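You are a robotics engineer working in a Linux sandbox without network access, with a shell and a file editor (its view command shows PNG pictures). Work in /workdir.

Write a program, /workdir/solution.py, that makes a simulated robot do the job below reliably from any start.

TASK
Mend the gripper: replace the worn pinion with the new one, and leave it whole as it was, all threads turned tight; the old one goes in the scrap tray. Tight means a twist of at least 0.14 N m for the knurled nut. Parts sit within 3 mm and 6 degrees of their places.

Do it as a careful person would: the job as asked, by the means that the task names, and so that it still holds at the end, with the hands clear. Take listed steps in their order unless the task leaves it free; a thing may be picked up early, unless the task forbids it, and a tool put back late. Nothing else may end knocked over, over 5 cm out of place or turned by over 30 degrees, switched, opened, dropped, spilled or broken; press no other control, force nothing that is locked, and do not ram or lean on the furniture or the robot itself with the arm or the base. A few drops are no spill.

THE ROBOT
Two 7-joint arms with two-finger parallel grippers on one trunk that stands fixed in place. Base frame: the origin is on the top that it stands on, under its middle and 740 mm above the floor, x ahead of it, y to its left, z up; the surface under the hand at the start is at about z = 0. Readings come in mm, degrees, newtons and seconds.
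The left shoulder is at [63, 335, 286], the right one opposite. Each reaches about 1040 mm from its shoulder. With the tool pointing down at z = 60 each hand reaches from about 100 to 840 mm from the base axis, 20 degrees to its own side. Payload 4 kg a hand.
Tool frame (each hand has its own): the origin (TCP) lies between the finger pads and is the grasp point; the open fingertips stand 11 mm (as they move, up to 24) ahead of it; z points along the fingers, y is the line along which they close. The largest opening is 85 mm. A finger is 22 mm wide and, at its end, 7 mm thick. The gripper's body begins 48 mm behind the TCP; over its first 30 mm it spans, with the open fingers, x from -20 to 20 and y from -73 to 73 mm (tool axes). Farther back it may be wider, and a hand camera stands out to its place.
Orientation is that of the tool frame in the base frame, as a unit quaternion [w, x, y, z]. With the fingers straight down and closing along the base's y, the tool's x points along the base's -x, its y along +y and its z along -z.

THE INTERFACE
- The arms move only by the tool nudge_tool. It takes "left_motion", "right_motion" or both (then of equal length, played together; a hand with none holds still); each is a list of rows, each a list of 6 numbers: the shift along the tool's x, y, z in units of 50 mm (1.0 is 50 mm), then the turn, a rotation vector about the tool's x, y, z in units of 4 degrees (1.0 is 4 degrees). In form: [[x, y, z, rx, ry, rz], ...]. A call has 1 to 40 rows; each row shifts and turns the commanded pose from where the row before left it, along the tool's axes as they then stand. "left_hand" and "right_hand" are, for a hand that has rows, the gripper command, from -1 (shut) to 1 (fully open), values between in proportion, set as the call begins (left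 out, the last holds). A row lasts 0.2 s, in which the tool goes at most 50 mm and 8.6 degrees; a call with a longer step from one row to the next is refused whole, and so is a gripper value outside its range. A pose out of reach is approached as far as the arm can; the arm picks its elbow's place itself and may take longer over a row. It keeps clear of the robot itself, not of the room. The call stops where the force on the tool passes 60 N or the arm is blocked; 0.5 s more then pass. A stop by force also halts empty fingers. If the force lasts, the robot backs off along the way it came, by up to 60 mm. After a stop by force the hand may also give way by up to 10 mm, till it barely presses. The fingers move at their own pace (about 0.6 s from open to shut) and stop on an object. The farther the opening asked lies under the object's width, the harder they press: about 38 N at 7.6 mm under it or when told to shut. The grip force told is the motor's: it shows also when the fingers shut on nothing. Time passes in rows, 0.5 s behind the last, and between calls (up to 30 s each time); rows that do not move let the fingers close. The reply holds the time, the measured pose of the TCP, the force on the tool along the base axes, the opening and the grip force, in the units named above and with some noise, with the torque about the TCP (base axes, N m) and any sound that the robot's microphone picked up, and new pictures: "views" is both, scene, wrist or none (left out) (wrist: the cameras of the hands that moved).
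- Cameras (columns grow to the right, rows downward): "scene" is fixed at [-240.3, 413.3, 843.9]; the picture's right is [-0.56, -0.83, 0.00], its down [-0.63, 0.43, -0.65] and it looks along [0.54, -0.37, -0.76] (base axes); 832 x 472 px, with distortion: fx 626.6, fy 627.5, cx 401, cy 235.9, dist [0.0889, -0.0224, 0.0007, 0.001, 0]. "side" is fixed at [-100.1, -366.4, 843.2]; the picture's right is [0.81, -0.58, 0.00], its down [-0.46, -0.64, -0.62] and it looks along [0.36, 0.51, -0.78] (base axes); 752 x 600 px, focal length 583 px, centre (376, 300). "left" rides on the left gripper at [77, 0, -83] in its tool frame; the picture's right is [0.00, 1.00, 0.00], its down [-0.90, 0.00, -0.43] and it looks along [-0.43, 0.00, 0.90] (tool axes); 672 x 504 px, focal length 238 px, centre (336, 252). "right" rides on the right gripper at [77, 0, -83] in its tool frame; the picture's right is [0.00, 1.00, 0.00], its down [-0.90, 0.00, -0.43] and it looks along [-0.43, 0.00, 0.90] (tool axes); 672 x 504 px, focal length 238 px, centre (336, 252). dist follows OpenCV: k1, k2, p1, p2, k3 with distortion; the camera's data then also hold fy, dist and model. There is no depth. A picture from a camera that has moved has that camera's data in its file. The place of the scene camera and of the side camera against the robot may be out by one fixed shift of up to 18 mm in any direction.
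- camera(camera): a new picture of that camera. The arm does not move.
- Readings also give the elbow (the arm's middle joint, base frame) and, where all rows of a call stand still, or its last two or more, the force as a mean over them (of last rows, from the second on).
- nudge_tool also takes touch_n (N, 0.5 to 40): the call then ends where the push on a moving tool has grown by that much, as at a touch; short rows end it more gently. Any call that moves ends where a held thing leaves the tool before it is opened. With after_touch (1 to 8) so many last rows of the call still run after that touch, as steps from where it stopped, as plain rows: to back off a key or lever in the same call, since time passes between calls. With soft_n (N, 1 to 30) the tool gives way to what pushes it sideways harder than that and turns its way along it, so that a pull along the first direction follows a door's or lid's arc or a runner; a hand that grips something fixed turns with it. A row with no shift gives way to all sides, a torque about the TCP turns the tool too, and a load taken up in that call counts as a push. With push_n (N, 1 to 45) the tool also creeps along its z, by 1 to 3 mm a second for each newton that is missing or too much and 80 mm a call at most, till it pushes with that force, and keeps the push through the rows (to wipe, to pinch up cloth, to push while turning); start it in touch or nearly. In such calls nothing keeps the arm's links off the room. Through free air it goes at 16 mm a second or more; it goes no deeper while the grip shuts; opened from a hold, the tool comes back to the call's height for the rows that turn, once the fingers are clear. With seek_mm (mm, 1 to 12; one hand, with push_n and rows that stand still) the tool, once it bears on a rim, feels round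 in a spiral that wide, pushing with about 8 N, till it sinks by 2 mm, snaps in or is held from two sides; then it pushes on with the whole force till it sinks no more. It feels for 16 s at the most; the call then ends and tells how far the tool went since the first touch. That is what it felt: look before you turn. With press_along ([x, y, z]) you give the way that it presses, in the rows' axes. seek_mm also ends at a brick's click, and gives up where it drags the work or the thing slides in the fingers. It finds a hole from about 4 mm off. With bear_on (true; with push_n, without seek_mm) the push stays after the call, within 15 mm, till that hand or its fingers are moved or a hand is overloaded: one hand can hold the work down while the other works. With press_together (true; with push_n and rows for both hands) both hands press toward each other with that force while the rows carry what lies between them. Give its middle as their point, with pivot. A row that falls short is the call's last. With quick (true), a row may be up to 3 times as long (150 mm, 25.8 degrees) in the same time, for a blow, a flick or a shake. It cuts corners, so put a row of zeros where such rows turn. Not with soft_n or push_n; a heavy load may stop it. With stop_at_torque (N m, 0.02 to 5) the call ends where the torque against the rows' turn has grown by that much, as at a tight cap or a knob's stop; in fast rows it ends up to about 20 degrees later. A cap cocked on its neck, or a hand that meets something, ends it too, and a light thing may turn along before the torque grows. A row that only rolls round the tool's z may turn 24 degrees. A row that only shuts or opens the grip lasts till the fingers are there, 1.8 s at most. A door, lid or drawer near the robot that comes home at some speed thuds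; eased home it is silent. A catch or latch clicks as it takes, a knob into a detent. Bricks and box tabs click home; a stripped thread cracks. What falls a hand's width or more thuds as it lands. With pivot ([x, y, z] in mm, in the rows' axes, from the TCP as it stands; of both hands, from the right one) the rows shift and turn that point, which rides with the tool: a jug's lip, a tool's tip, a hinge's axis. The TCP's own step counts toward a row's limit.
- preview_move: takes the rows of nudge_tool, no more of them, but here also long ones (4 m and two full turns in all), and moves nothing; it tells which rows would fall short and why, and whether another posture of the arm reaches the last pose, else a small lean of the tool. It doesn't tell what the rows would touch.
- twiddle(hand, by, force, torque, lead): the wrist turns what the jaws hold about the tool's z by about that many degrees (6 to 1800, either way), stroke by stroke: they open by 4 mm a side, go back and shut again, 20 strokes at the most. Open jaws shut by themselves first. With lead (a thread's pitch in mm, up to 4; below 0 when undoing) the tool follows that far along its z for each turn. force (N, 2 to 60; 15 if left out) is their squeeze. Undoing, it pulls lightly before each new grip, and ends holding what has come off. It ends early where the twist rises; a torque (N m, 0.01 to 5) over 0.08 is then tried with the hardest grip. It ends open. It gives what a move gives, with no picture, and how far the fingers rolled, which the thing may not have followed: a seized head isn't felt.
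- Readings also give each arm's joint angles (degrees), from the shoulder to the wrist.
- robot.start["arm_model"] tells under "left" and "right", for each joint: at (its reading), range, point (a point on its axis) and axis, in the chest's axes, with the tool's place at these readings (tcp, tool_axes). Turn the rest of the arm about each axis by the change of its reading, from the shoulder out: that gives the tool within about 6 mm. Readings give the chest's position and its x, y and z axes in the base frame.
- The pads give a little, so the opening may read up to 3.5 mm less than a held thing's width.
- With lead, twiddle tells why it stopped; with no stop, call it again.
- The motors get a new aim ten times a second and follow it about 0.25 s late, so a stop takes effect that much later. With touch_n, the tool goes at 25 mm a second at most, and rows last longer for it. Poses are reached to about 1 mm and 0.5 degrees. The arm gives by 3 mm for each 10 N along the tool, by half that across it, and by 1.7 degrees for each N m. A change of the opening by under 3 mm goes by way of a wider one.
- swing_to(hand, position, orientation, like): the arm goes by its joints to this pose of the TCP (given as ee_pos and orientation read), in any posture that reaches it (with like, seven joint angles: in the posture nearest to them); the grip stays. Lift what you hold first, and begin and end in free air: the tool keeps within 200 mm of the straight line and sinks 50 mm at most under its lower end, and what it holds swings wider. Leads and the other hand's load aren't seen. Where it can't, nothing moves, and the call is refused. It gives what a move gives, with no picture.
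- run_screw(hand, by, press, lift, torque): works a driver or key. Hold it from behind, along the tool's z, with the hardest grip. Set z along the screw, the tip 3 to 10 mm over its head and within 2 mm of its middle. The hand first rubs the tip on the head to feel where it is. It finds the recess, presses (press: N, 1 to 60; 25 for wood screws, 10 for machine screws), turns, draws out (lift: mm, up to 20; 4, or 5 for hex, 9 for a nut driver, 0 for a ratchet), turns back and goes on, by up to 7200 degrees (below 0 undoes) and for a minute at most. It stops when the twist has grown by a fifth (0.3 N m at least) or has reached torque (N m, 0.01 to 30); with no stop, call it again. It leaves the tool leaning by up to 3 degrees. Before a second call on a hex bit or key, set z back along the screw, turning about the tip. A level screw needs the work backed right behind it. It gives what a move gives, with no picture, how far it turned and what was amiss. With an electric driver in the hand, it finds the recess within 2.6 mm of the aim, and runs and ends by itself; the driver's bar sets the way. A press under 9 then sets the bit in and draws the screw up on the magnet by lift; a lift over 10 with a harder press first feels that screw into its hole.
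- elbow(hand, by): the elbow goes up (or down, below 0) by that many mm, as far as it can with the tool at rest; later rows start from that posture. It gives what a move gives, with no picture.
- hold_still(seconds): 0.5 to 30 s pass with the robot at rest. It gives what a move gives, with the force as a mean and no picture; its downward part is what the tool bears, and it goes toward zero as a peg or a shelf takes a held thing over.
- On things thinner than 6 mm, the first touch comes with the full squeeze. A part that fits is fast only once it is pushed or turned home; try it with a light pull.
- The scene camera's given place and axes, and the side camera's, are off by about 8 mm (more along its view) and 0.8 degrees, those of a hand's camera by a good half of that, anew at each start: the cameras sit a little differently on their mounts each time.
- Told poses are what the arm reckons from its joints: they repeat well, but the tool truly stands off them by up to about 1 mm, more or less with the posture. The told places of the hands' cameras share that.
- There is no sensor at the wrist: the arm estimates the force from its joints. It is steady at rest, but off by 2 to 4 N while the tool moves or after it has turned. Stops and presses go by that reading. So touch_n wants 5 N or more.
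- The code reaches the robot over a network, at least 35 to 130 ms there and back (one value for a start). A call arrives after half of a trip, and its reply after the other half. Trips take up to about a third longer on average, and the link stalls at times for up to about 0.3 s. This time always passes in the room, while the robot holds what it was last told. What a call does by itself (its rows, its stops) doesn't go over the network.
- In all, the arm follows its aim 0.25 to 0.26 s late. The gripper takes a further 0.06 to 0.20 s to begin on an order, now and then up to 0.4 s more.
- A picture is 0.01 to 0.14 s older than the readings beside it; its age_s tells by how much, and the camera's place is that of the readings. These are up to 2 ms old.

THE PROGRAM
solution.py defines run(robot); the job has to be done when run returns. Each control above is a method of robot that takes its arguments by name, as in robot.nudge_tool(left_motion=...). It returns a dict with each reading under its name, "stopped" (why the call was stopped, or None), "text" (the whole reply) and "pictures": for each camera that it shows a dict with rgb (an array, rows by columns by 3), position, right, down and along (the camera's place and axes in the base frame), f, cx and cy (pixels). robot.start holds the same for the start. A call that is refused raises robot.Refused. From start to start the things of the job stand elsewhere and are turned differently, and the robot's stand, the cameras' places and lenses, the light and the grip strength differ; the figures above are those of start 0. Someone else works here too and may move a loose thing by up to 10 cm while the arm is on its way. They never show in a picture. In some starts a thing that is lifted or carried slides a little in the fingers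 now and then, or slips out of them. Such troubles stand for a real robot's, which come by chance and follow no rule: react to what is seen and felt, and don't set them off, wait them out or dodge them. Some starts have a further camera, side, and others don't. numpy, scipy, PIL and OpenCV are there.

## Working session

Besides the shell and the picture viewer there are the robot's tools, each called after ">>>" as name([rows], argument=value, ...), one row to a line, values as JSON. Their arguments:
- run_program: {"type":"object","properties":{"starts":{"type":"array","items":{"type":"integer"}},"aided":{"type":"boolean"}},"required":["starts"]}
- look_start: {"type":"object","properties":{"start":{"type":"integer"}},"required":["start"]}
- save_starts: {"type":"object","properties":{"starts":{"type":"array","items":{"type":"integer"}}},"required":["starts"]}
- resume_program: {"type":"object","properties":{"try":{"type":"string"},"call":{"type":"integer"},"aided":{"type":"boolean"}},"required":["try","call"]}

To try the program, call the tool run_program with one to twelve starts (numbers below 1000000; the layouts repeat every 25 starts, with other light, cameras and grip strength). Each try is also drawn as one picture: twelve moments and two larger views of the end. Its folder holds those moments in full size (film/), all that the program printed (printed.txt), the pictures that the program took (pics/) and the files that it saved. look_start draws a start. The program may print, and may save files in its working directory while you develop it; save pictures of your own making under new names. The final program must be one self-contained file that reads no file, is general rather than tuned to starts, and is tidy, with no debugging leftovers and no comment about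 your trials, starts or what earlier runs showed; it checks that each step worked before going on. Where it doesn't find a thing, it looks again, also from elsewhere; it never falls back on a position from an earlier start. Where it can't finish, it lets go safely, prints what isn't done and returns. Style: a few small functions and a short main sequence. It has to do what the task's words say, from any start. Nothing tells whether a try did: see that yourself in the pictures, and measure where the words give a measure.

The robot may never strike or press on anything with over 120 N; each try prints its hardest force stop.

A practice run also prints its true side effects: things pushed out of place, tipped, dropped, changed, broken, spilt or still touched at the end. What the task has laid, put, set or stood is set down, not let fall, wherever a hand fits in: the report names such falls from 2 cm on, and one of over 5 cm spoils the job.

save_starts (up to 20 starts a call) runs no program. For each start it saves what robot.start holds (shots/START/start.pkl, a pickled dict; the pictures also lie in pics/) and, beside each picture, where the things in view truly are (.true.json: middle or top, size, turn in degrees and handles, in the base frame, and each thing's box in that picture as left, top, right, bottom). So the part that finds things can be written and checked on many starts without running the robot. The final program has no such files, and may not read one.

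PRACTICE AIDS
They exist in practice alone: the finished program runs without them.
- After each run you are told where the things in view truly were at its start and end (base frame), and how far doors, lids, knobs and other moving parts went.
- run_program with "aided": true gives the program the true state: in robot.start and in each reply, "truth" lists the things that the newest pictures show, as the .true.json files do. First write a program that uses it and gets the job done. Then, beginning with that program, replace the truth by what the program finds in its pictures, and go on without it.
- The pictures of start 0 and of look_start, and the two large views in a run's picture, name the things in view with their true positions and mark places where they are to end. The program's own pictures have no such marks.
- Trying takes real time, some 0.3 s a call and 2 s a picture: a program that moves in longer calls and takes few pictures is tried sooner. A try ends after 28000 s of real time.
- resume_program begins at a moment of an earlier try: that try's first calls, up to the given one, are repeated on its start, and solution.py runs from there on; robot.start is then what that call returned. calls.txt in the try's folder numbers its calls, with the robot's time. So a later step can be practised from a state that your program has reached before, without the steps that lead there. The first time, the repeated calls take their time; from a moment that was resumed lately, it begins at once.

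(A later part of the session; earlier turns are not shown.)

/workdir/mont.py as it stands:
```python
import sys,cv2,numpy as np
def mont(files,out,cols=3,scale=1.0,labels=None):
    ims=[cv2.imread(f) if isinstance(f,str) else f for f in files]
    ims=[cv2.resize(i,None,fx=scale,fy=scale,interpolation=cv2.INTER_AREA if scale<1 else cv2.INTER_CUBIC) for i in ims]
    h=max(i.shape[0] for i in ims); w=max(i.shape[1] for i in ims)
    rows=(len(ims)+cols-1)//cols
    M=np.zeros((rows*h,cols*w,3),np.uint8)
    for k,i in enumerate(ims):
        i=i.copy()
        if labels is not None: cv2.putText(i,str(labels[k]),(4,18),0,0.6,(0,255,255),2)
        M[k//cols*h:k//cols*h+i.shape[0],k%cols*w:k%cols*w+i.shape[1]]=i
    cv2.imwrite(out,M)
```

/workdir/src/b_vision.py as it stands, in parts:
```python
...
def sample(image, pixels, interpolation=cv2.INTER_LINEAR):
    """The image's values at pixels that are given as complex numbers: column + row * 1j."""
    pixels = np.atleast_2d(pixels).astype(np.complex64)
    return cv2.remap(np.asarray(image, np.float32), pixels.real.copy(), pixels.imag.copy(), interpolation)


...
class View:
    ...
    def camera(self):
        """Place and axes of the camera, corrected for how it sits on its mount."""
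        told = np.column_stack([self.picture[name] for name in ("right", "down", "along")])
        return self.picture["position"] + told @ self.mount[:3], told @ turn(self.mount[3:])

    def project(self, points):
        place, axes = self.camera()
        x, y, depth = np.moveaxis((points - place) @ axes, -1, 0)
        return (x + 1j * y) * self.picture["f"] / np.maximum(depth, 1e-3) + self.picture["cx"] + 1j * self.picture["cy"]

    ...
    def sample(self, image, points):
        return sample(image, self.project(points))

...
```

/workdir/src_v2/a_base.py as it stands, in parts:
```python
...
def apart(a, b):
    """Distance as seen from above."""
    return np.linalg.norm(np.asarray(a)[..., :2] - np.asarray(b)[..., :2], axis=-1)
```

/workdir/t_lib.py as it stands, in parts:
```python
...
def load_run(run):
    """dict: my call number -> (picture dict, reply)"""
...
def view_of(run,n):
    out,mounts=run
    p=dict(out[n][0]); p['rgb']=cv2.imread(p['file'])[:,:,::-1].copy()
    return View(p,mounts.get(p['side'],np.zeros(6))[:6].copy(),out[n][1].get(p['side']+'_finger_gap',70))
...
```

>>> run_program(starts=[0,2,3,5,14,15,16,18,21,22,23,7], aided=true)

```text
start 0: the program ran to its end; ended at 555 s after 296 calls; force stops 0; side effects: none; picture: runs/021_start0/film.png
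truly, at the start (base frame, mm): gripper housing middle [216.0, 82.0, 34.0], turned -49.0 degrees; finger rack middle [217.0, 71.0, 52.0], turned -49.0 degrees; finger rack middle [214.0, 94.0, 52.0], turned 131.0 degrees; pinion middle [31.0, 81.0, 11.0], turned 100.0 degrees; bearing bridge middle [216.0, 82.0, 61.0], turned -49.0 degrees; knurled nut middle [188.0, 58.0, 73.0], turned -49.0 degrees; knurled nut middle [244.0, 107.0, 73.0], turned -49.0 degrees; worn pinion middle [216.0, 82.0, 37.0], turned -49.0 degrees; scrap tray top [200.0, -170.0, 4.0], turned 90.0 degrees; leaflet middle [466.0, 99.0, 133.0], turned -80.0 degrees; scrap tray middle [200.0, -170.0, 8.0], turned -90.0 degrees; spares dish middle [200.0, 320.0, 8.0], turned -90.0 degrees
truly, at the end (base frame, mm): gripper housing middle [216.0, 82.0, 34.0], turned -49.0 degrees; finger rack middle [218.0, 70.0, 52.0], turned -49.0 degrees; finger rack middle [214.0, 94.0, 52.0], turned 131.0 degrees; pinion middle [68.0, 34.0, 11.0], turned 98.0 degrees; ball bearing middle [302.0, -154.0, 4.0], turned -119.0 degrees; bearing bridge middle [311.0, -55.0, 9.0], turned -90.0 degrees; knurled nut middle [276.0, 173.0, 15.0], turned -127.0 degrees; knurled nut middle [190.0, -49.0, 15.0], turned -170.0 degrees; worn pinion middle [213.0, -158.0, 15.0], turned -111.0 degrees; scrap tray top [200.0, -170.0, 4.0], turned 90.0 degrees; spares dish middle [200.0, 320.0, 8.0], turned -90.0 degrees
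The new pinion: the hands cannot get at it.
The new pinion: the hands cannot get at it.
The new pinion: the hands cannot get at it.
The new pinion: the hands cannot get at it.
The new pinion: the hands cannot get at it.
The new pinion: the right hand did not get where it was sent.
The new pinion: the hands cannot get at it.
The new pinion: the hands cannot get at it.
Stopped, because the new pinion gives trouble again and again. Not done: fit in the new pinion, fit in the bearing, fit in the bridge, screw on the first nut, screw on the second nut.
real 708 sim 554.9 calls 296 MB 224

start 2: the program ran to its end; ended at 759 s after 394 calls; force stops 0; side effects: none; picture: runs/021_start2/film.png
truly, at the start (base frame, mm): gripper housing middle [245.0, 78.0, 34.0], turned -99.0 degrees; finger rack middle [237.0, 70.0, 52.0], turned -99.0 degrees; finger rack middle [253.0, 87.0, 52.0], turned 82.0 degrees; pinion middle [103.0, 35.0, 11.0], turned 48.0 degrees; bearing bridge middle [245.0, 78.0, 61.0], turned -99.0 degrees; knurled nut middle [208.0, 84.0, 73.0], turned -99.0 degrees; knurled nut middle [281.0, 73.0, 73.0], turned -99.0 degrees; worn pinion middle [245.0, 78.0, 37.0], turned -99.0 degrees; scrap tray top [200.0, -170.0, 4.0], turned 90.0 degrees; leaflet middle [459.0, 138.0, 133.0], turned -89.0 degrees; spares dish middle [200.0, 320.0, 8.0], turned -90.0 degrees; scrap tray middle [200.0, -170.0, 8.0], turned -90.0 degrees
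truly, at the end (base frame, mm): gripper housing middle [245.0, 79.0, 34.0], turned -99.0 degrees; finger rack middle [237.0, 70.0, 52.0], turned -99.0 degrees; finger rack middle [253.0, 88.0, 52.0], turned 82.0 degrees; pinion middle [246.0, 79.0, 37.0], turned 54.0 degrees; bearing bridge middle [245.0, 78.0, 61.0], turned -98.0 degrees; knurled nut middle [208.0, 84.0, 73.0], turned 136.0 degrees; knurled nut middle [282.0, 73.0, 73.0], turned 163.0 degrees; worn pinion middle [213.0, -158.0, 15.0], turned -111.0 degrees; scrap tray top [200.0, -170.0, 4.0], turned 90.0 degrees; spares dish middle [200.0, 320.0, 8.0], turned -90.0 degrees; leaflet middle [459.0, 138.0, 133.0], turned -89.0 degrees
real 986 sim 759.4 calls 394 MB 224

start 3: the program ran to its end; ended at 1794 s after 914 calls; force stops 0; side effects: none; picture: runs/021_start3/film.png
truly, at the start (base frame, mm): gripper housing middle [170.0, 81.0, 34.0], turned -66.0 degrees; finger rack middle [168.0, 70.0, 52.0], turned -66.0 degrees; finger rack middle [172.0, 93.0, 52.0], turned 114.0 degrees; pinion middle [211.0, 454.0, 11.0], turned -27.0 degrees; bearing bridge middle [170.0, 81.0, 61.0], turned -66.0 degrees; knurled nut middle [136.0, 67.0, 73.0], turned -66.0 degrees; knurled nut middle [204.0, 96.0, 73.0], turned -66.0 degrees; worn pinion middle [170.0, 81.0, 37.0], turned -66.0 degrees; scrap tray top [200.0, -170.0, 4.0], turned 90.0 degrees; leaflet middle [431.0, 104.0, 133.0], turned -84.0 degrees; scrap tray middle [200.0, -170.0, 8.0], turned -90.0 degrees; spares dish middle [200.0, 320.0, 8.0], turned -90.0 degrees
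truly, at the end (base frame, mm): gripper housing middle [171.0, 81.0, 34.0], turned -67.0 degrees; finger rack middle [168.0, 69.0, 52.0], turned -67.0 degrees; finger rack middle [173.0, 93.0, 52.0], turned 113.0 degrees; pinion middle [170.0, 81.0, 37.0], turned 21.0 degrees; bearing bridge middle [170.0, 81.0, 61.0], turned -66.0 degrees; knurled nut middle [182.0, -15.0, 15.0], turned -117.0 degrees; knurled nut middle [219.0, -45.0, 15.0], turned -147.0 degrees; worn pinion middle [208.0, -158.0, 15.0], turned -113.0 degrees; scrap tray top [194.0, -170.0, 4.0], turned 89.0 degrees; spares dish middle [200.0, 320.0, 8.0], turned -90.0 degrees; leaflet middle [431.0, 104.0, 133.0], turned -84.0 degrees; scrap tray middle [194.0, -170.0, 8.0], turned -91.0 degrees
The first nut: dropped on purpose.
The first nut: the right hand did not get where it was sent.
The bridge: dropped on purpose.
The first nut: the fingers met something on their way down.
y", line 1029, in take
    locate(bench, piece)
    ~~~~~~^^^^^^^^^^^^^^
  File "solution.py", line 878, in locate
    fit = measure(bench, piece, guess, views)
  File "solution.py", line 834, in measure
    look_at(bench, guess.place, views)
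    ~~~~~~~^^^^^^^^^^^^^^^^^^^^^^^^^^^
  File "solution.py", line 795, in look_at
    views.append(bench.look())
                 ~~~~~~~~~~^^
  File "solution.py", line 606, in look
    self.views = self.views[-3:] + [self.hand.look()]
                                    ~~~~~~~~~~~~~~^^
  File "solution.py", line 373, in look
    return View(self.robot.camera(camera=self.side)["pictures"][self.side], self.mount, self.read("finger_gap"))
                ~~~~~~~~~~~~~~~~~^^^^^^^^^^^^^^^^^^
  File "solution.py", line 1345, in call
    self._late = True; raise KeyError('WATCHDOG')
                       ^^^^^^^^^^^^^^^^^^^^^^^^^^
KeyError: 'WATCHDOG'

real 3601 sim 1794.2 calls 915 MB 224

start 5: the program ran to its end; ended at 1140 s after 502 calls; force stops 0; side effects: none; picture: runs/021_start5/film.png
truly, at the start (base frame, mm): gripper housing middle [156.0, 67.0, 34.0], turned -101.0 degrees; finger rack middle [148.0, 59.0, 52.0], turned -101.0 degrees; finger rack middle [164.0, 76.0, 52.0], turned 79.0 degrees; pinion middle [201.0, 208.0, 11.0], turned 6.0 degrees; bearing bridge middle [156.0, 67.0, 61.0], turned -101.0 degrees; knurled nut middle [120.0, 74.0, 73.0], turned -101.0 degrees; knurled nut middle [192.0, 60.0, 73.0], turned -101.0 degrees; worn pinion middle [156.0, 67.0, 37.0], turned -101.0 degrees; scrap tray top [200.0, -170.0, 4.0], turned 90.0 degrees; leaflet middle [435.0, 100.0, 133.0], turned -90.0 degrees; scrap tray middle [200.0, -170.0, 8.0], turned -90.0 degrees
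truly, at the end (base frame, mm): gripper housing middle [156.0, 67.0, 34.0], turned -102.0 degrees; finger rack middle [147.0, 58.0, 52.0], turned -102.0 degrees; finger rack middle [165.0, 75.0, 52.0], turned 79.0 degrees; pinion middle [156.0, 66.0, 37.0], turned -14.0 degrees; bearing bridge middle [157.0, 66.0, 61.0], turned -102.0 degrees; knurled nut middle [120.0, 74.0, 73.0], turned 161.0 degrees; knurled nut middle [192.0, 59.0, 73.0], turned -23.0 degrees; worn pinion middle [214.0, -158.0, 15.0], turned -113.0 degrees; scrap tray top [200.0, -170.0, 4.0], turned 90.0 degrees; spares dish middle [200.0, 320.0, 8.0], turned -90.0 degrees
The second nut: dropped on purpose.
The bridge: dropped on purpose.
real 2054 sim 1139.5 calls 502 MB 223

start 14: the program ran to its end; ended at 1266 s after 595 calls; force stops 0; side effects: none; picture: runs/021_start14/film.png
truly, at the start (base frame, mm): gripper housing middle [188.0, 32.0, 34.0], turned -85.0 degrees; finger rack middle [182.0, 22.0, 52.0], turned -85.0 degrees; finger rack middle [193.0, 43.0, 52.0], turned 95.0 degrees; pinion middle [72.0, 129.0, 11.0], turned -49.0 degrees; bearing bridge middle [187.0, 32.0, 61.0], turned -85.0 degrees; knurled nut middle [151.0, 29.0, 73.0], turned -85.0 degrees; knurled nut middle [224.0, 36.0, 73.0], turned -85.0 degrees; worn pinion middle [187.0, 32.0, 37.0], turned -85.0 degrees; scrap tray top [200.0, -170.0, 4.0], turned 90.0 degrees; leaflet middle [428.0, 109.0, 133.0], turned -96.0 degrees; scrap tray middle [200.0, -170.0, 8.0], turned -90.0 degrees; spares dish middle [200.0, 320.0, 8.0], turned -90.0 degrees
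truly, at the end (base frame, mm): gripper housing middle [188.0, 32.0, 34.0], turned -85.0 degrees; finger rack middle [182.0, 22.0, 52.0], turned -85.0 degrees; finger rack middle [194.0, 42.0, 52.0], turned 95.0 degrees; pinion middle [188.0, 31.0, 37.0], turned -59.0 degrees; ball bearing middle [151.0, 125.0, 4.0], turned 60.0 degrees; bearing bridge middle [333.0, -204.0, 9.0], turned -121.0 degrees; knurled nut middle [97.0, 190.0, 15.0], turned -28.0 degrees; knurled nut middle [187.0, 32.0, 63.0], turned -38.0 degrees; worn pinion middle [213.0, -157.0, 15.0], turned -113.0 degrees; scrap tray top [200.0, -170.0, 4.0], turned 90.0 degrees; spares dish middle [200.0, 320.0, 8.0], turned -90.0 degrees
The bearing: dropped on purpose.
The bearing: the right hand did not get where it was sent.
The bearing: the fingers met something on their way down.
The bearing: the right hand did not get where it was sent.
The bearing: the right hand did not get where it was sent.
The bearing: it slipped out of the fingers.
The bearing: the right hand did not get where it was sent.
The bearing: the right hand did not get where it was sent.
Stopped, because the bearing gives trouble again and again. Not done: fit in the bearing, fit in the bridge, screw on the first nut, screw on the second nut.
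real 2071 sim 1265.7 calls 595 MB 223

start 15: the program ran to its end; ended at 1151 s after 555 calls; force stops 0; side effects: none; picture: runs/021_start15/film.png
truly, at the start (base frame, mm): gripper housing middle [136.0, 39.0, 34.0], turned -103.0 degrees; finger rack middle [127.0, 31.0, 52.0], turned -103.0 degrees; finger rack middle [144.0, 47.0, 52.0], turned 77.0 degrees; pinion middle [295.0, 101.0, 11.0], turned -74.0 degrees; bearing bridge middle [136.0, 39.0, 61.0], turned -103.0 degrees; knurled nut middle [100.0, 47.0, 73.0], turned -103.0 degrees; knurled nut middle [172.0, 31.0, 73.0], turned -103.0 degrees; worn pinion middle [136.0, 39.0, 37.0], turned -103.0 degrees; scrap tray top [200.0, -170.0, 4.0], turned 90.0 degrees; leaflet middle [465.0, 31.0, 133.0], turned -92.0 degrees; scrap tray middle [200.0, -170.0, 8.0], turned -90.0 degrees; spares dish middle [200.0, 320.0, 8.0], turned -90.0 degrees
truly, at the end (base frame, mm): gripper housing middle [136.0, 39.0, 34.0], turned -103.0 degrees; finger rack middle [127.0, 31.0, 52.0], turned -103.0 degrees; finger rack middle [144.0, 46.0, 52.0], turned 77.0 degrees; pinion middle [136.0, 39.0, 37.0], turned -138.0 degrees; bearing bridge middle [135.0, 39.0, 61.0], turned -103.0 degrees; knurled nut middle [100.0, 47.0, 73.0], turned -159.0 degrees; knurled nut middle [172.0, 31.0, 73.0], turned 157.0 degrees; worn pinion middle [213.0, -158.0, 15.0], turned -159.0 degrees; scrap tray top [200.0, -170.0, 4.0], turned 90.0 degrees; spares dish middle [200.0, 320.0, 8.0], turned -90.0 degrees
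The new pinion: dropped on purpose.
The new pinion: it does not go on.
real 1741 sim 1151.4 calls 555 MB 224

start 16: the program ran to its end; ended at 1074 s after 489 calls; force stops 0; side effects: none; picture: runs/021_start16/film.png
truly, at the start (base frame, mm): gripper housing middle [190.0, 61.0, 34.0], turned -99.0 degrees; finger rack middle [182.0, 53.0, 52.0], turned -99.0 degrees; finger rack middle [198.0, 70.0, 52.0], turned 81.0 degrees; pinion middle [324.0, 412.0, 11.0], turned 106.0 degrees; bearing bridge middle [190.0, 62.0, 61.0], turned -99.0 degrees; knurled nut middle [154.0, 67.0, 73.0], turned -99.0 degrees; knurled nut middle [227.0, 56.0, 73.0], turned -99.0 degrees; scrap tray top [200.0, -170.0, 4.0], turned 90.0 degrees; leaflet middle [414.0, 122.0, 133.0], turned -97.0 degrees; scrap tray middle [200.0, -170.0, 8.0], turned -90.0 degrees; spares dish middle [200.0, 320.0, 8.0], turned -90.0 degrees
truly, at the end (base frame, mm): gripper housing middle [190.0, 61.0, 34.0], turned -99.0 degrees; finger rack middle [182.0, 53.0, 52.0], turned -99.0 degrees; finger rack middle [198.0, 71.0, 52.0], turned 81.0 degrees; pinion middle [190.0, 62.0, 37.0], turned 80.0 degrees; bearing bridge middle [190.0, 62.0, 61.0], turned -99.0 degrees; knurled nut middle [154.0, 67.0, 73.0], turned 141.0 degrees; knurled nut middle [227.0, 55.0, 73.0], turned 166.0 degrees; worn pinion middle [215.0, -156.0, 15.0], turned -112.0 degrees; scrap tray top [200.0, -170.0, 4.0], turned 90.0 degrees; spares dish middle [200.0, 320.0, 8.0], turned -90.0 degrees; leaflet middle [414.0, 122.0, 133.0], turned -97.0 degrees
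The new pinion: dropped on purpose.
real 1703 sim 1074.2 calls 489 MB 223

start 18: the program ran to its end; ended at 917 s after 477 calls; force stops 0; side effects: none; picture: runs/021_start18/film.png
truly, at the start (base frame, mm): gripper housing middle [165.0, 85.0, 34.0], turned -64.0 degrees; finger rack middle [163.0, 74.0, 52.0], turned -64.0 degrees; finger rack middle [166.0, 97.0, 52.0], turned 116.0 degrees; pinion middle [320.0, 418.0, 11.0], turned 36.0 degrees; bearing bridge middle [165.0, 85.0, 61.0], turned -64.0 degrees; knurled nut middle [132.0, 69.0, 73.0], turned -64.0 degrees; knurled nut middle [198.0, 102.0, 73.0], turned -64.0 degrees; scrap tray top [200.0, -170.0, 4.0], turned 90.0 degrees; leaflet middle [385.0, 53.0, 133.0], turned -95.0 degrees; scrap tray middle [200.0, -170.0, 8.0], turned -90.0 degrees; spares dish middle [200.0, 320.0, 8.0], turned -90.0 degrees
truly, at the end (base frame, mm): gripper housing middle [165.0, 85.0, 34.0], turned -64.0 degrees; finger rack middle [164.0, 72.0, 52.0], turned -64.0 degrees; finger rack middle [166.0, 99.0, 52.0], turned 116.0 degrees; pinion middle [165.0, 85.0, 37.0], turned 66.0 degrees; bearing bridge middle [165.0, 86.0, 61.0], turned -64.0 degrees; knurled nut middle [132.0, 69.0, 73.0], turned -168.0 degrees; knurled nut middle [198.0, 101.0, 73.0], turned -101.0 degrees; worn pinion middle [212.0, -158.0, 15.0], turned -98.0 degrees; scrap tray top [200.0, -170.0, 4.0], turned 90.0 degrees; spares dish middle [200.0, 320.0, 8.0], turned -90.0 degrees
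The second nut: dropped on purpose.
The worn pinion: dropped on purpose.
real 1117 sim 916.8 calls 477 MB 223

start 21: the program ran to its end; ended at 2000 s after 745 calls; force stops 0; side effects: none; picture: runs/021_start21/film.png
truly, at the start (base frame, mm): gripper housing middle [174.0, 123.0, 34.0], turned -73.0 degrees; finger rack middle [170.0, 112.0, 52.0], turned -73.0 degrees; finger rack middle [177.0, 135.0, 52.0], turned 107.0 degrees; pinion middle [289.0, 203.0, 11.0], turned -98.0 degrees; bearing bridge middle [174.0, 123.0, 61.0], turned -73.0 degrees; knurled nut middle [138.0, 112.0, 73.0], turned -73.0 degrees; knurled nut middle [209.0, 134.0, 73.0], turned -73.0 degrees; worn pinion middle [174.0, 123.0, 37.0], turned -73.0 degrees; scrap tray top [200.0, -170.0, 4.0], turned 90.0 degrees; leaflet middle [475.0, 48.0, 133.0], turned -82.0 degrees; spares dish middle [200.0, 320.0, 8.0], turned -90.0 degrees; scrap tray middle [200.0, -170.0, 8.0], turned -90.0 degrees
truly, at the end (base frame, mm): gripper housing middle [174.0, 123.0, 34.0], turned -73.0 degrees; finger rack middle [170.0, 111.0, 52.0], turned -72.0 degrees; finger rack middle [177.0, 136.0, 52.0], turned 108.0 degrees; pinion middle [174.0, 124.0, 37.0], turned -124.0 degrees; bearing bridge middle [174.0, 124.0, 61.0], turned -72.0 degrees; knurled nut middle [334.0, 163.0, 15.0], turned -50.0 degrees; knurled nut middle [267.0, 154.0, 15.0], turned -57.0 degrees; worn pinion middle [213.0, -157.0, 15.0], turned -111.0 degrees; scrap tray top [200.0, -170.0, 4.0], turned 90.0 degrees; leaflet middle [475.0, 48.0, 133.0], turned -82.0 degrees; spares dish middle [200.0, 320.0, 8.0], turned -90.0 degrees; scrap tray middle [200.0, -170.0, 8.0], turned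 -90.0 degrees
The first nut: dropped on purpose.
The second nut: dropped on purpose.
The new pinion: it slipped out of the fingers.
The new pinion: the fingers met something on their way down.
The new pinion: the fingers met something on their way down.
The new pinion: the fingers met something on their way down.
The new pinion: the fingers met something on their way down.
The first nut: the right hand did not get where it was sent.
y", line 1029, in take
    locate(bench, piece)
    ~~~~~~^^^^^^^^^^^^^^
  File "solution.py", line 878, in locate
    fit = measure(bench, piece, guess, views)
  File "solution.py", line 825, in measure
    look_at(bench, guess.place, views)
    ~~~~~~~^^^^^^^^^^^^^^^^^^^^^^^^^^^
  File "solution.py", line 795, in look_at
    views.append(bench.look())
                 ~~~~~~~~~~^^
  File "solution.py", line 606, in look
    self.views = self.views[-3:] + [self.hand.look()]
                                    ~~~~~~~~~~~~~~^^
  File "solution.py", line 373, in look
    return View(self.robot.camera(camera=self.side)["pictures"][self.side], self.mount, self.read("finger_gap"))
                ~~~~~~~~~~~~~~~~~^^^^^^^^^^^^^^^^^^
  File "solution.py", line 1345, in call
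    self._late = True; raise KeyError('WATCHDOG')
                       ^^^^^^^^^^^^^^^^^^^^^^^^^^
KeyError: 'WATCHDOG'

real 3602 sim 1999.8 calls 746 MB 223

start 22: the program ran to its end; ended at 1270 s after 490 calls; force stops 0; side effects: none; picture: runs/021_start22/film.png
truly, at the start (base frame, mm): gripper housing middle [156.0, 58.0, 34.0], turned -71.0 degrees; finger rack middle [153.0, 47.0, 52.0], turned -71.0 degrees; finger rack middle [159.0, 70.0, 52.0], turned 109.0 degrees; pinion middle [189.0, 204.0, 11.0], turned -140.0 degrees; bearing bridge middle [156.0, 58.0, 61.0], turned -71.0 degrees; knurled nut middle [121.0, 46.0, 73.0], turned -71.0 degrees; knurled nut middle [191.0, 70.0, 73.0], turned -71.0 degrees; worn pinion middle [156.0, 58.0, 37.0], turned -71.0 degrees; scrap tray top [200.0, -170.0, 4.0], turned 90.0 degrees; leaflet middle [413.0, 200.0, 133.0], turned -85.0 degrees; scrap tray middle [200.0, -170.0, 8.0], turned -90.0 degrees; spares dish middle [200.0, 320.0, 8.0], turned -90.0 degrees
truly, at the end (base frame, mm): gripper housing middle [158.0, 57.0, 34.0], turned -70.0 degrees; finger rack middle [158.0, 37.0, 57.0], turned -70.0 degrees; finger rack middle [159.0, 75.0, 52.0], turned 110.0 degrees; pinion middle [158.0, 58.0, 37.0], turned -101.0 degrees; ball bearing middle [158.0, 57.0, 52.0], turned -51.0 degrees; bearing bridge middle [171.0, 34.0, 45.0], turned 115.0 degrees; knurled nut middle [249.0, 113.0, 15.0], turned -166.0 degrees; knurled nut middle [246.0, -54.0, 15.0], turned -157.0 degrees; worn pinion middle [216.0, -158.0, 15.0], turned -111.0 degrees; scrap tray top [200.0, -170.0, 4.0], turned 90.0 degrees; leaflet middle [413.0, 200.0, 133.0], turned -85.0 degrees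; spares dish middle [200.0, 320.0, 8.0], turned -90.0 degrees
The bridge: dropped on purpose.
The bridge: it slipped out of the fingers.
The bridge: the right hand did not get where it was sent.
The bridge: the fingers met something on their way down.
The bridge: the fingers did not close on it.
The bridge: the fingers met something on their way down.
The bridge: the fingers did not close on it.
The bridge: the fingers did not close on it.
Stopped, because the bridge gives trouble again and again. Not done: fit in the bridge, screw on the first nut, screw on the second nut.
real 3315 sim 1270.4 calls 490 MB 224

start 23: the program ran to its end; ended at 1453 s after 642 calls; force stops 0; side effects: none; picture: runs/021_start23/film.png
truly, at the start (base frame, mm): gripper housing middle [177.0, 88.0, 34.0], turned -60.0 degrees; finger rack middle [177.0, 76.0, 52.0], turned -60.0 degrees; finger rack middle [178.0, 100.0, 52.0], turned 120.0 degrees; pinion middle [21.0, 152.0, 11.0], turned -54.0 degrees; bearing bridge middle [177.0, 88.0, 61.0], turned -60.0 degrees; knurled nut middle [145.0, 70.0, 73.0], turned -60.0 degrees; knurled nut middle [210.0, 106.0, 73.0], turned -60.0 degrees; worn pinion middle [177.0, 88.0, 37.0], turned -60.0 degrees; scrap tray top [200.0, -170.0, 4.0], turned 90.0 degrees; leaflet middle [437.0, -3.0, 133.0], turned -83.0 degrees; scrap tray middle [200.0, -170.0, 8.0], turned -90.0 degrees; spares dish middle [200.0, 320.0, 8.0], turned -90.0 degrees
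truly, at the end (base frame, mm): gripper housing middle [178.0, 88.0, 34.0], turned -60.0 degrees; finger rack middle [177.0, 76.0, 52.0], turned -61.0 degrees; finger rack middle [179.0, 99.0, 52.0], turned 119.0 degrees; pinion middle [178.0, 87.0, 37.0], turned -62.0 degrees; bearing bridge middle [177.0, 87.0, 61.0], turned 120.0 degrees; knurled nut middle [146.0, 69.0, 73.0], turned -163.0 degrees; knurled nut middle [210.0, 106.0, 73.0], turned -167.0 degrees; worn pinion middle [214.0, -156.0, 15.0], turned -113.0 degrees; scrap tray top [200.0, -170.0, 4.0], turned 90.0 degrees; spares dish middle [200.0, 320.0, 8.0], turned -90.0 degrees
The second nut: dropped on purpose.
The worn pinion: it slipped out of the fingers.
The new pinion: it slipped out of the fingers.
The bridge: it is no longer in the fingers.
The bridge: dropped on purpose.
real 2587 sim 1452.7 calls 642 MB 224

start 7: the program ran to its end; ended at 1082 s after 354 calls; force stops 0; side effects: none; picture: runs/021_start7/film.png
truly, at the start (base frame, mm): gripper housing middle [162.0, -32.0, 34.0], turned -66.0 degrees; finger rack middle [160.0, -43.0, 52.0], turned -66.0 degrees; finger rack middle [163.0, -20.0, 52.0], turned 114.0 degrees; pinion middle [284.0, 146.0, 11.0], turned -23.0 degrees; bearing bridge middle [162.0, -32.0, 61.0], turned -66.0 degrees; knurled nut middle [128.0, -47.0, 73.0], turned -66.0 degrees; knurled nut middle [195.0, -16.0, 73.0], turned -66.0 degrees; worn pinion middle [162.0, -32.0, 37.0], turned -66.0 degrees; scrap tray top [200.0, -270.0, 4.0], turned 90.0 degrees; leaflet middle [460.0, -59.0, 133.0], turned -80.0 degrees
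truly, at the end (base frame, mm): gripper housing middle [162.0, -32.0, 34.0], turned -66.0 degrees; finger rack middle [158.0, -38.0, 52.0], turned -65.0 degrees; finger rack middle [164.0, -20.0, 52.0], turned 114.0 degrees; pinion middle [284.0, 146.0, 11.0], turned -23.0 degrees; ball bearing middle [162.0, -32.0, 52.0], turned -56.0 degrees; bearing bridge middle [191.0, -41.0, 48.0], turned 68.0 degrees; knurled nut middle [257.0, 17.0, 15.0], turned -153.0 degrees; knurled nut middle [214.0, 39.0, 15.0], turned -57.0 degrees; worn pinion middle [163.0, -32.0, 37.0], turned -63.0 degrees; scrap tray top [200.0, -270.0, 4.0], turned 90.0 degrees; scrap tray middle [200.0, -270.0, 8.0], turned -90.0 degrees; spares dish middle [200.0, 220.0, 8.0], turned -90.0 degrees
The second nut: dropped on purpose.
The bridge: dropped on purpose.
The bridge: the fingers met something on their way down.
The bridge: the fingers did not close on it.
The bridge: the fingers did not close on it.
The bridge: the fingers met something on their way down.
The bridge: the fingers met something on their way down.
The bridge: the fingers did not close on it.
The bridge: the fingers did not close on it.
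Stopped, because the bridge gives trouble again and again. Not done: take off the bridge, take off the bearing, scrap the worn pinion, fit in the new pinion, fit in the bearing, fit in the bridge, screw on the first nut, screw on the second nut.
real 3017 sim 1081.9 calls 354 MB 224
```

```bash
cd /workdir; cat ev.sh tr.sh; ./ev.sh 021_start0 1 300 | cut -c1-170 | tail -60
```

```text
#!/bin/bash
# ev.sh run [from] [to]: the notes, with the last call number
awk -v a=${2:-0} -v b=${3:-99999} '$1+0>0{n=$1} /#/&&n>=a&&n<=b{sub(/^ *# /,""); print n": "$0}' /workdir/runs/$1/trace.txt | grep -v ": lid\|: pull\|in_hand\|: tray\|: upright\|calibration" | sed -E 's/([0-9]\.[0-9][0-9])[0-9]+/\1/g; s/, /,/g' | cut -c1-${W:-170}
#!/bin/bash
# tr.sh run from to : compact trace
awk -v a=$2 -v b=$3 '$1+0>0{n=$1} n>=a&&n<=b' /workdir/runs/$1/trace.txt | grep -v " camer \| previ .*every row" | sed -e 's/ Mz[-0-9.]*//' -e "s/'right_hand'/rh/; s/'left_hand'/lh/; s/'touch_n'/tn/; s/; the commanded pose.*one//; s/ nudge//" | ( [ -z "$J" ] && sed -e 's/ J\[[^]]*\]//' || cat ) | cut -c1-${W:-210}
37: guess new pinion [36.71,78.0,15.4] 0.0
43: locate new pinion [36.71,78.0,22.0] [31.15,81.42,20.5] -28.1 0.0 0.5 TRUE [31.0,81.0,11.0] yaw 100.0 tilt 0
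43: PHASE 0
94: set_down first nut [276.0,174.0,0.0] -0.2
97: seen_at first nut [276.0,174.0,30.0] [0.37,-0.27,0.0] 0.68 TRUE [276.0,173.0,15.0] yaw -127.0 tilt 0
147: set_down second nut [188.0,-50.0,0.0] -0.2
150: seen_at second nut [188.0,-50.0,30.0] [1.61,1.21,0.0] 0.83 TRUE [190.0,-49.0,15.0] yaw -170.0 tilt 0
161: set_down bridge [312.0,-56.0,0.0] 0.3
164: seen_at bridge [312.0,-56.0,18.0] [-0.68,0.46,0.0] 0.6 TRUE [311.0,-55.0,9.0] yaw -90.0 tilt 0
173: set_down bearing [302.0,-154.0,0.0] -0.1
176: seen_at bearing [302.0,-154.0,7.0] [-0.35,0.34,0.0] 0.59 TRUE [302.0,-154.0,4.0] yaw -119.0 tilt 0
188: set_down worn pinion [213.25,-158.73,4.0] -0.16
191: seen_at worn pinion [213.25,-158.73,26.0] [-0.19,0.89,0.0] 0.64 TRUE [213.0,-158.0,15.0] yaw -111.0 tilt 0
194: in_tray [13.65,-11.98,7.0]
200: locate new pinion [31.15,81.42,22.0] [31.15,81.42,22.0] 10.33 0.0 None TRUE [68.0,34.0,11.0] yaw 98.0 tilt 0
204: guess new pinion [70.39,38.48,15.4] 23.26
210: locate new pinion [70.39,38.48,22.0] [66.97,33.75,20.35] 56.81 0.0 0.46 TRUE [68.0,34.0,11.0] yaw 98.0 tilt 0
210: PHASE 8
213: MISHAP new pinion the hands cannot get at it
223: locate new pinion [66.97,33.75,22.0] [67.49,34.61,21.19] 15.38 0.0 0.48 TRUE [68.0,34.0,11.0] yaw 98.0 tilt 0
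223: PHASE 8
226: MISHAP new pinion the hands cannot get at it
236: locate new pinion [67.49,34.61,22.0] [66.95,33.94,21.38] 15.54 0.0 0.45 TRUE [68.0,34.0,11.0] yaw 98.0 tilt 0
236: PHASE 12
239: MISHAP new pinion the hands cannot get at it
249: locate new pinion [66.95,33.94,22.0] [67.21,34.02,21.13] 19.42 0.0 0.46 TRUE [68.0,34.0,11.0] yaw 98.0 tilt 0
249: PHASE 12
252: MISHAP new pinion the hands cannot get at it
262: locate new pinion [67.21,34.02,22.0] [67.44,34.13,21.17] 19.16 0.0 0.46 TRUE [68.0,34.0,11.0] yaw 98.0 tilt 0
262: PHASE 15
265: MISHAP new pinion the hands cannot get at it
271: MISHAP new pinion the right hand did not get where it was sent
279: locate new pinion [67.44,34.13,22.0] [66.96,34.06,21.25] 22.14 0.0 0.49 TRUE [68.0,34.0,11.0] yaw 98.0 tilt 0
279: PHASE -10
279: MISHAP new pinion the hands cannot get at it
287: locate new pinion [66.96,34.06,22.0] [67.32,34.44,21.5] -2.59 0.0 0.51 TRUE [68.0,34.0,11.0] yaw 98.0 tilt 0
287: PHASE 15
290: MISHAP new pinion the hands cannot get at it
```

```bash
cd /workdir; cat t_show.py; python t_show.py 021_start0:207:68,34,11 021_start0:210:68,34,11 021_start0:220:68,34,11 021_start0:223:68,34,11 2>&1 | tail -3; ./tr.sh 021_start0 204 226 | cut -c1-190
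```

```text
"""t_show.py run:call:x,y,z ..."""
from t_lib import *
ims=[]
for a in sys.argv[1:]:
    r,n,p=a.split(':'); v=view_of(load_run(r),int(n)); c=v.project(np.array(eval(p),float))
    im=np.clip(v.rgb*1.6,0,255).astype(np.uint8)[:,:,::-1].copy()
    im[v.own & ~ndimage.binary_erosion(v.own)]=(0,255,255)
    cv2.circle(im,(int(c.real),int(c.imag)),35,(255,0,255),1); cv2.putText(im,a,(4,16),0,0.5,(0,255,255),1)
    ims.append(im)
while len(ims)%2: ims.append(ims[0]*0)
cv2.imwrite('v/m.png',np.vstack([np.hstack(ims[i:i+2]) for i in range(0,len(ims),2)]))
   # guess new pinion [70.39, 38.48, 15.4] 23.26
206 r11 {rh: 0.65} t404.2 [70.6,39.6,148.3] [-90.2,0.2,0.3] F[-0.6,-1.3,-1.2] g70.4/0.1
209 r8 {rh: 0.65} t407.0 [70.5,40.0,147.8] [164.8,0.1,-0.5] F[-0.3,1.0,-1.1] g70.4/0.0
   # upright new pinion [66.97, 33.75, 20.35] 0.0 0.46
   # locate new pinion [70.39, 38.48, 22.0] [66.97, 33.75, 20.35] 56.81 0.0 0.46 TRUE [68.0, 34.0, 11.0] yaw 98.0 tilt 0
   # PHASE 8
212 r35  t415.9 [327.4,-460.8,358.0] [154.1,-0.1,-0.6] F[-0.9,0.7,-2.1] g70.4/0.1
213 elbow r0 {'by': 117.95} t418.4 [327.4,-460.7,358.5] [154.1,-0.1,-0.6] F[-0.4,1.6,-0.8] g70.4/0.1
   # MISHAP new pinion the hands cannot get at it
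214 l1 {lh: 1.0} t419.3 [330.7,459.8,360.5] [-154.3,0.1,-0.1] F[1.5,-3.5,0.5] g85.2/0.0
215 l1  t420.1 [330.7,459.8,360.5] [-154.3,0.1,-0.1] F[1.7,-3.5,0.3] g85.2/0.1
217 l1  t421.4 [330.7,459.8,360.5] [-154.3,0.1,-0.1] F[1.6,-3.5,0.3] g85.2/0.0
219 r20 {rh: 0.65} t426.5 [66.2,34.7,147.1] [-90.2,0.3,0.3] F[-0.7,-1.4,-0.5] g70.4/0.1
222 r19 {rh: 0.65} t431.5 [79.5,27.5,149.7] [149.9,-14.8,-0.3] F[0.4,1.2,-0.8] g70.4/0.1
   # upright new pinion [67.49, 34.61, 21.19] 0.0 0.48
   # locate new pinion [66.97, 33.75, 22.0] [67.49, 34.61, 21.19] 15.38 0.0 0.48 TRUE [68.0, 34.0, 11.0] yaw 98.0 tilt 0
   # PHASE 8
225 r18  t437.2 [328.8,-460.4,357.7] [154.1,0.1,-0.2] F[0.6,1.0,-0.1] g70.4/0.0
226 elbow r0 {'by': 89.29} t439.5 [328.9,-460.3,357.7] [154.2,-0.1,-0.2] F[-0.7,0.5,-0.9] g70.4/0.0
   # MISHAP new pinion the hands cannot get at it
```

View /workdir/v/m.png

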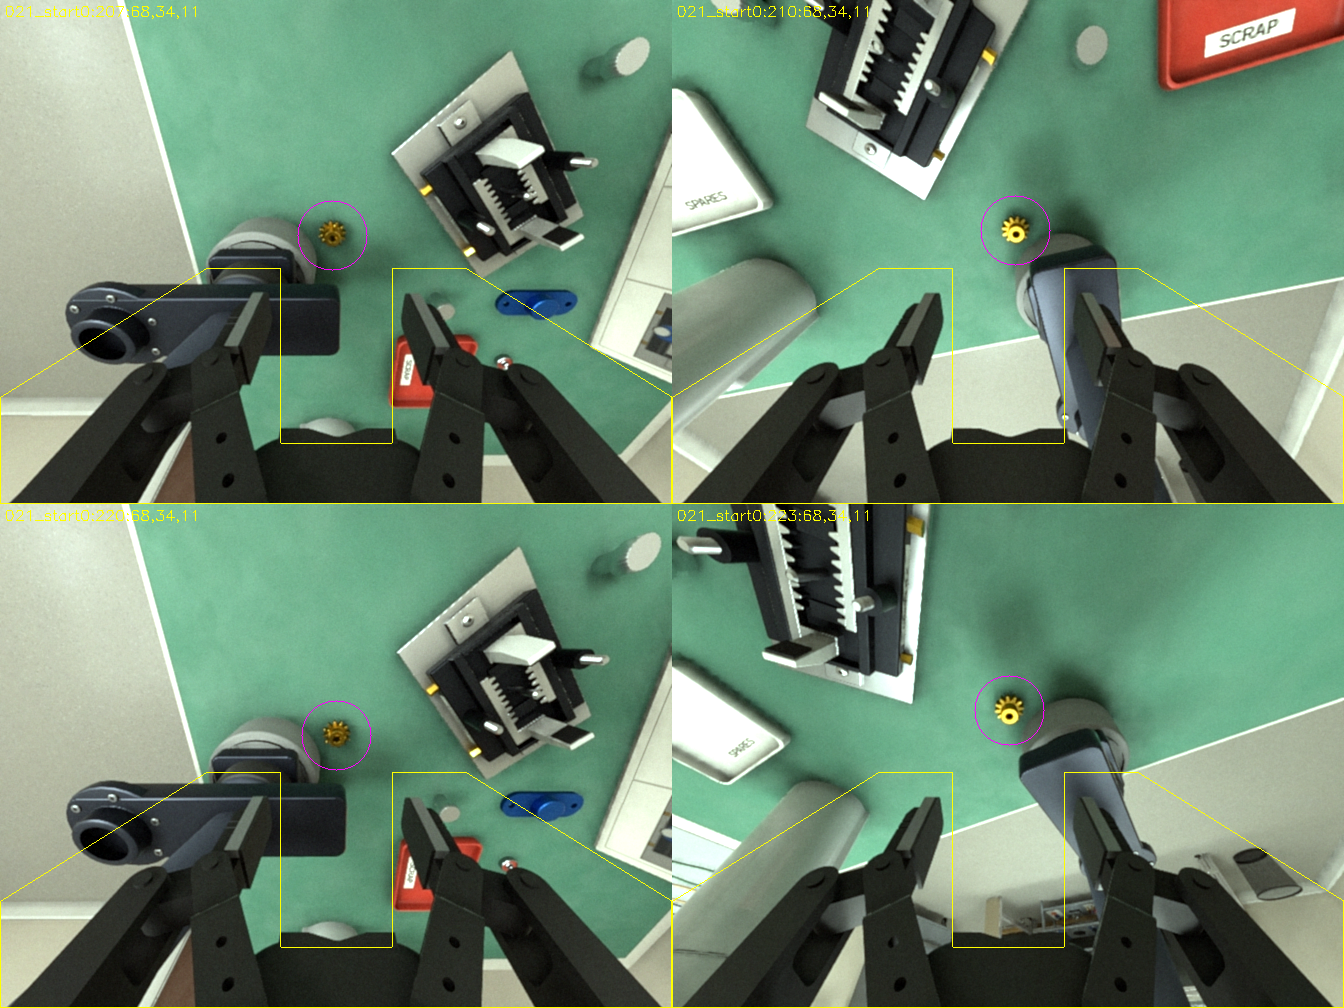

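```bash
cd /workdir; cat > t_ortho2.py <<'E'
from t_lib import *
run=load_run('021_start0')
ns=[n for n in run[0] if run[0][n][0]['side']=='right']
views=[view_of(run,n) for n in ns]
views=[v for v in views if apart(v.camera()[0],[40,0])<230]
print(len(views),[v.camera()[0].round().tolist() for v in views])
s=3
X,Y=np.meshgrid(np.arange(-50,110,1/s),np.arange(70,-70,-1/s))
ims=[]
for z in map(float,sys.argv[1:]):
    P=np.dstack([X,Y,X*0+z]); acc=[]
    for v in views:
        px=v.project(P); im=sample(v.rgb,px); ok=(sample(v.own,px)<0.5)&(px.real>0)&(px.real<671)&(px.imag>0)&(px.imag<503)
        acc.append(np.where(ok[...,None],im,np.nan))
    im=np.nan_to_num(np.nanmean(np.sqrt(np.array(acc).clip(0)/255),axis=0))
    im=np.clip(im*330-30,0,255).astype(np.uint8)[:,:,::-1].copy()
    for x in range(-40,101,20): cv2.line(im,((x+50)*s,0),((x+50)*s,10),(0,255,255),1); cv2.putText(im,str(x),((x+50)*s-10,22),0,0.35,(0,255,255),1)
    for y in range(-60,61,20): cv2.line(im,(0,(70-y)*s),(10,(70-y)*s),(0,255,255),1); cv2.putText(im,str(y),(12,(70-y)*s+4),0,0.35,(0,255,255),1)
    cv2.putText(im,f'z{z}',(200,50),0,0.7,(255,0,255),2); ims.append(im)
cv2.imwrite('v/m.png',np.vstack([np.hstack(ims[i:i+3]) for i in range(0,len(ims),3)]))
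E
python t_ortho2.py 0 20 60 80 95 110 2>&1 | grep -v Warn | cut -c1-600; cp v/m.png v/a.png; python - <<'E'
import cv2,numpy as np
a=cv2.imread('/workdir/start0/pics/000_side.png'); b=cv2.imread('/workdir/start0/pics/000_scene.png')
cv2.imwrite('/workdir/v/b.png',np.hstack([a[128:],b]))
E
```

```text
  im=np.nan_to_num(np.nanmean(np.sqrt(np.array(acc).clip(0)/255),axis=0))
22 [[134.0, 77.0, 221.0], [179.0, 94.0, 222.0], [255.0, 79.0, 221.0], [36.0, 158.0, 163.0], [-31.0, 37.0, 234.0], [258.0, -8.0, 170.0], [30.0, 162.0, 165.0], [-38.0, 41.0, 210.0], [69.0, 119.0, 235.0], [148.0, 20.0, 234.0], [65.0, 114.0, 234.0], [166.0, -21.0, 213.0], [68.0, 116.0, 234.0], [169.0, -20.0, 213.0], [68.0, 116.0, 235.0], [168.0, -20.0, 213.0], [69.0, 118.0, 236.0], [168.0, -19.0, 214.0], [67.0, 113.0, 234.0], [167.0, -22.0, 212.0], [67.0, 114.0, 234.0], [167.0, -22.0, 212.0]]
```

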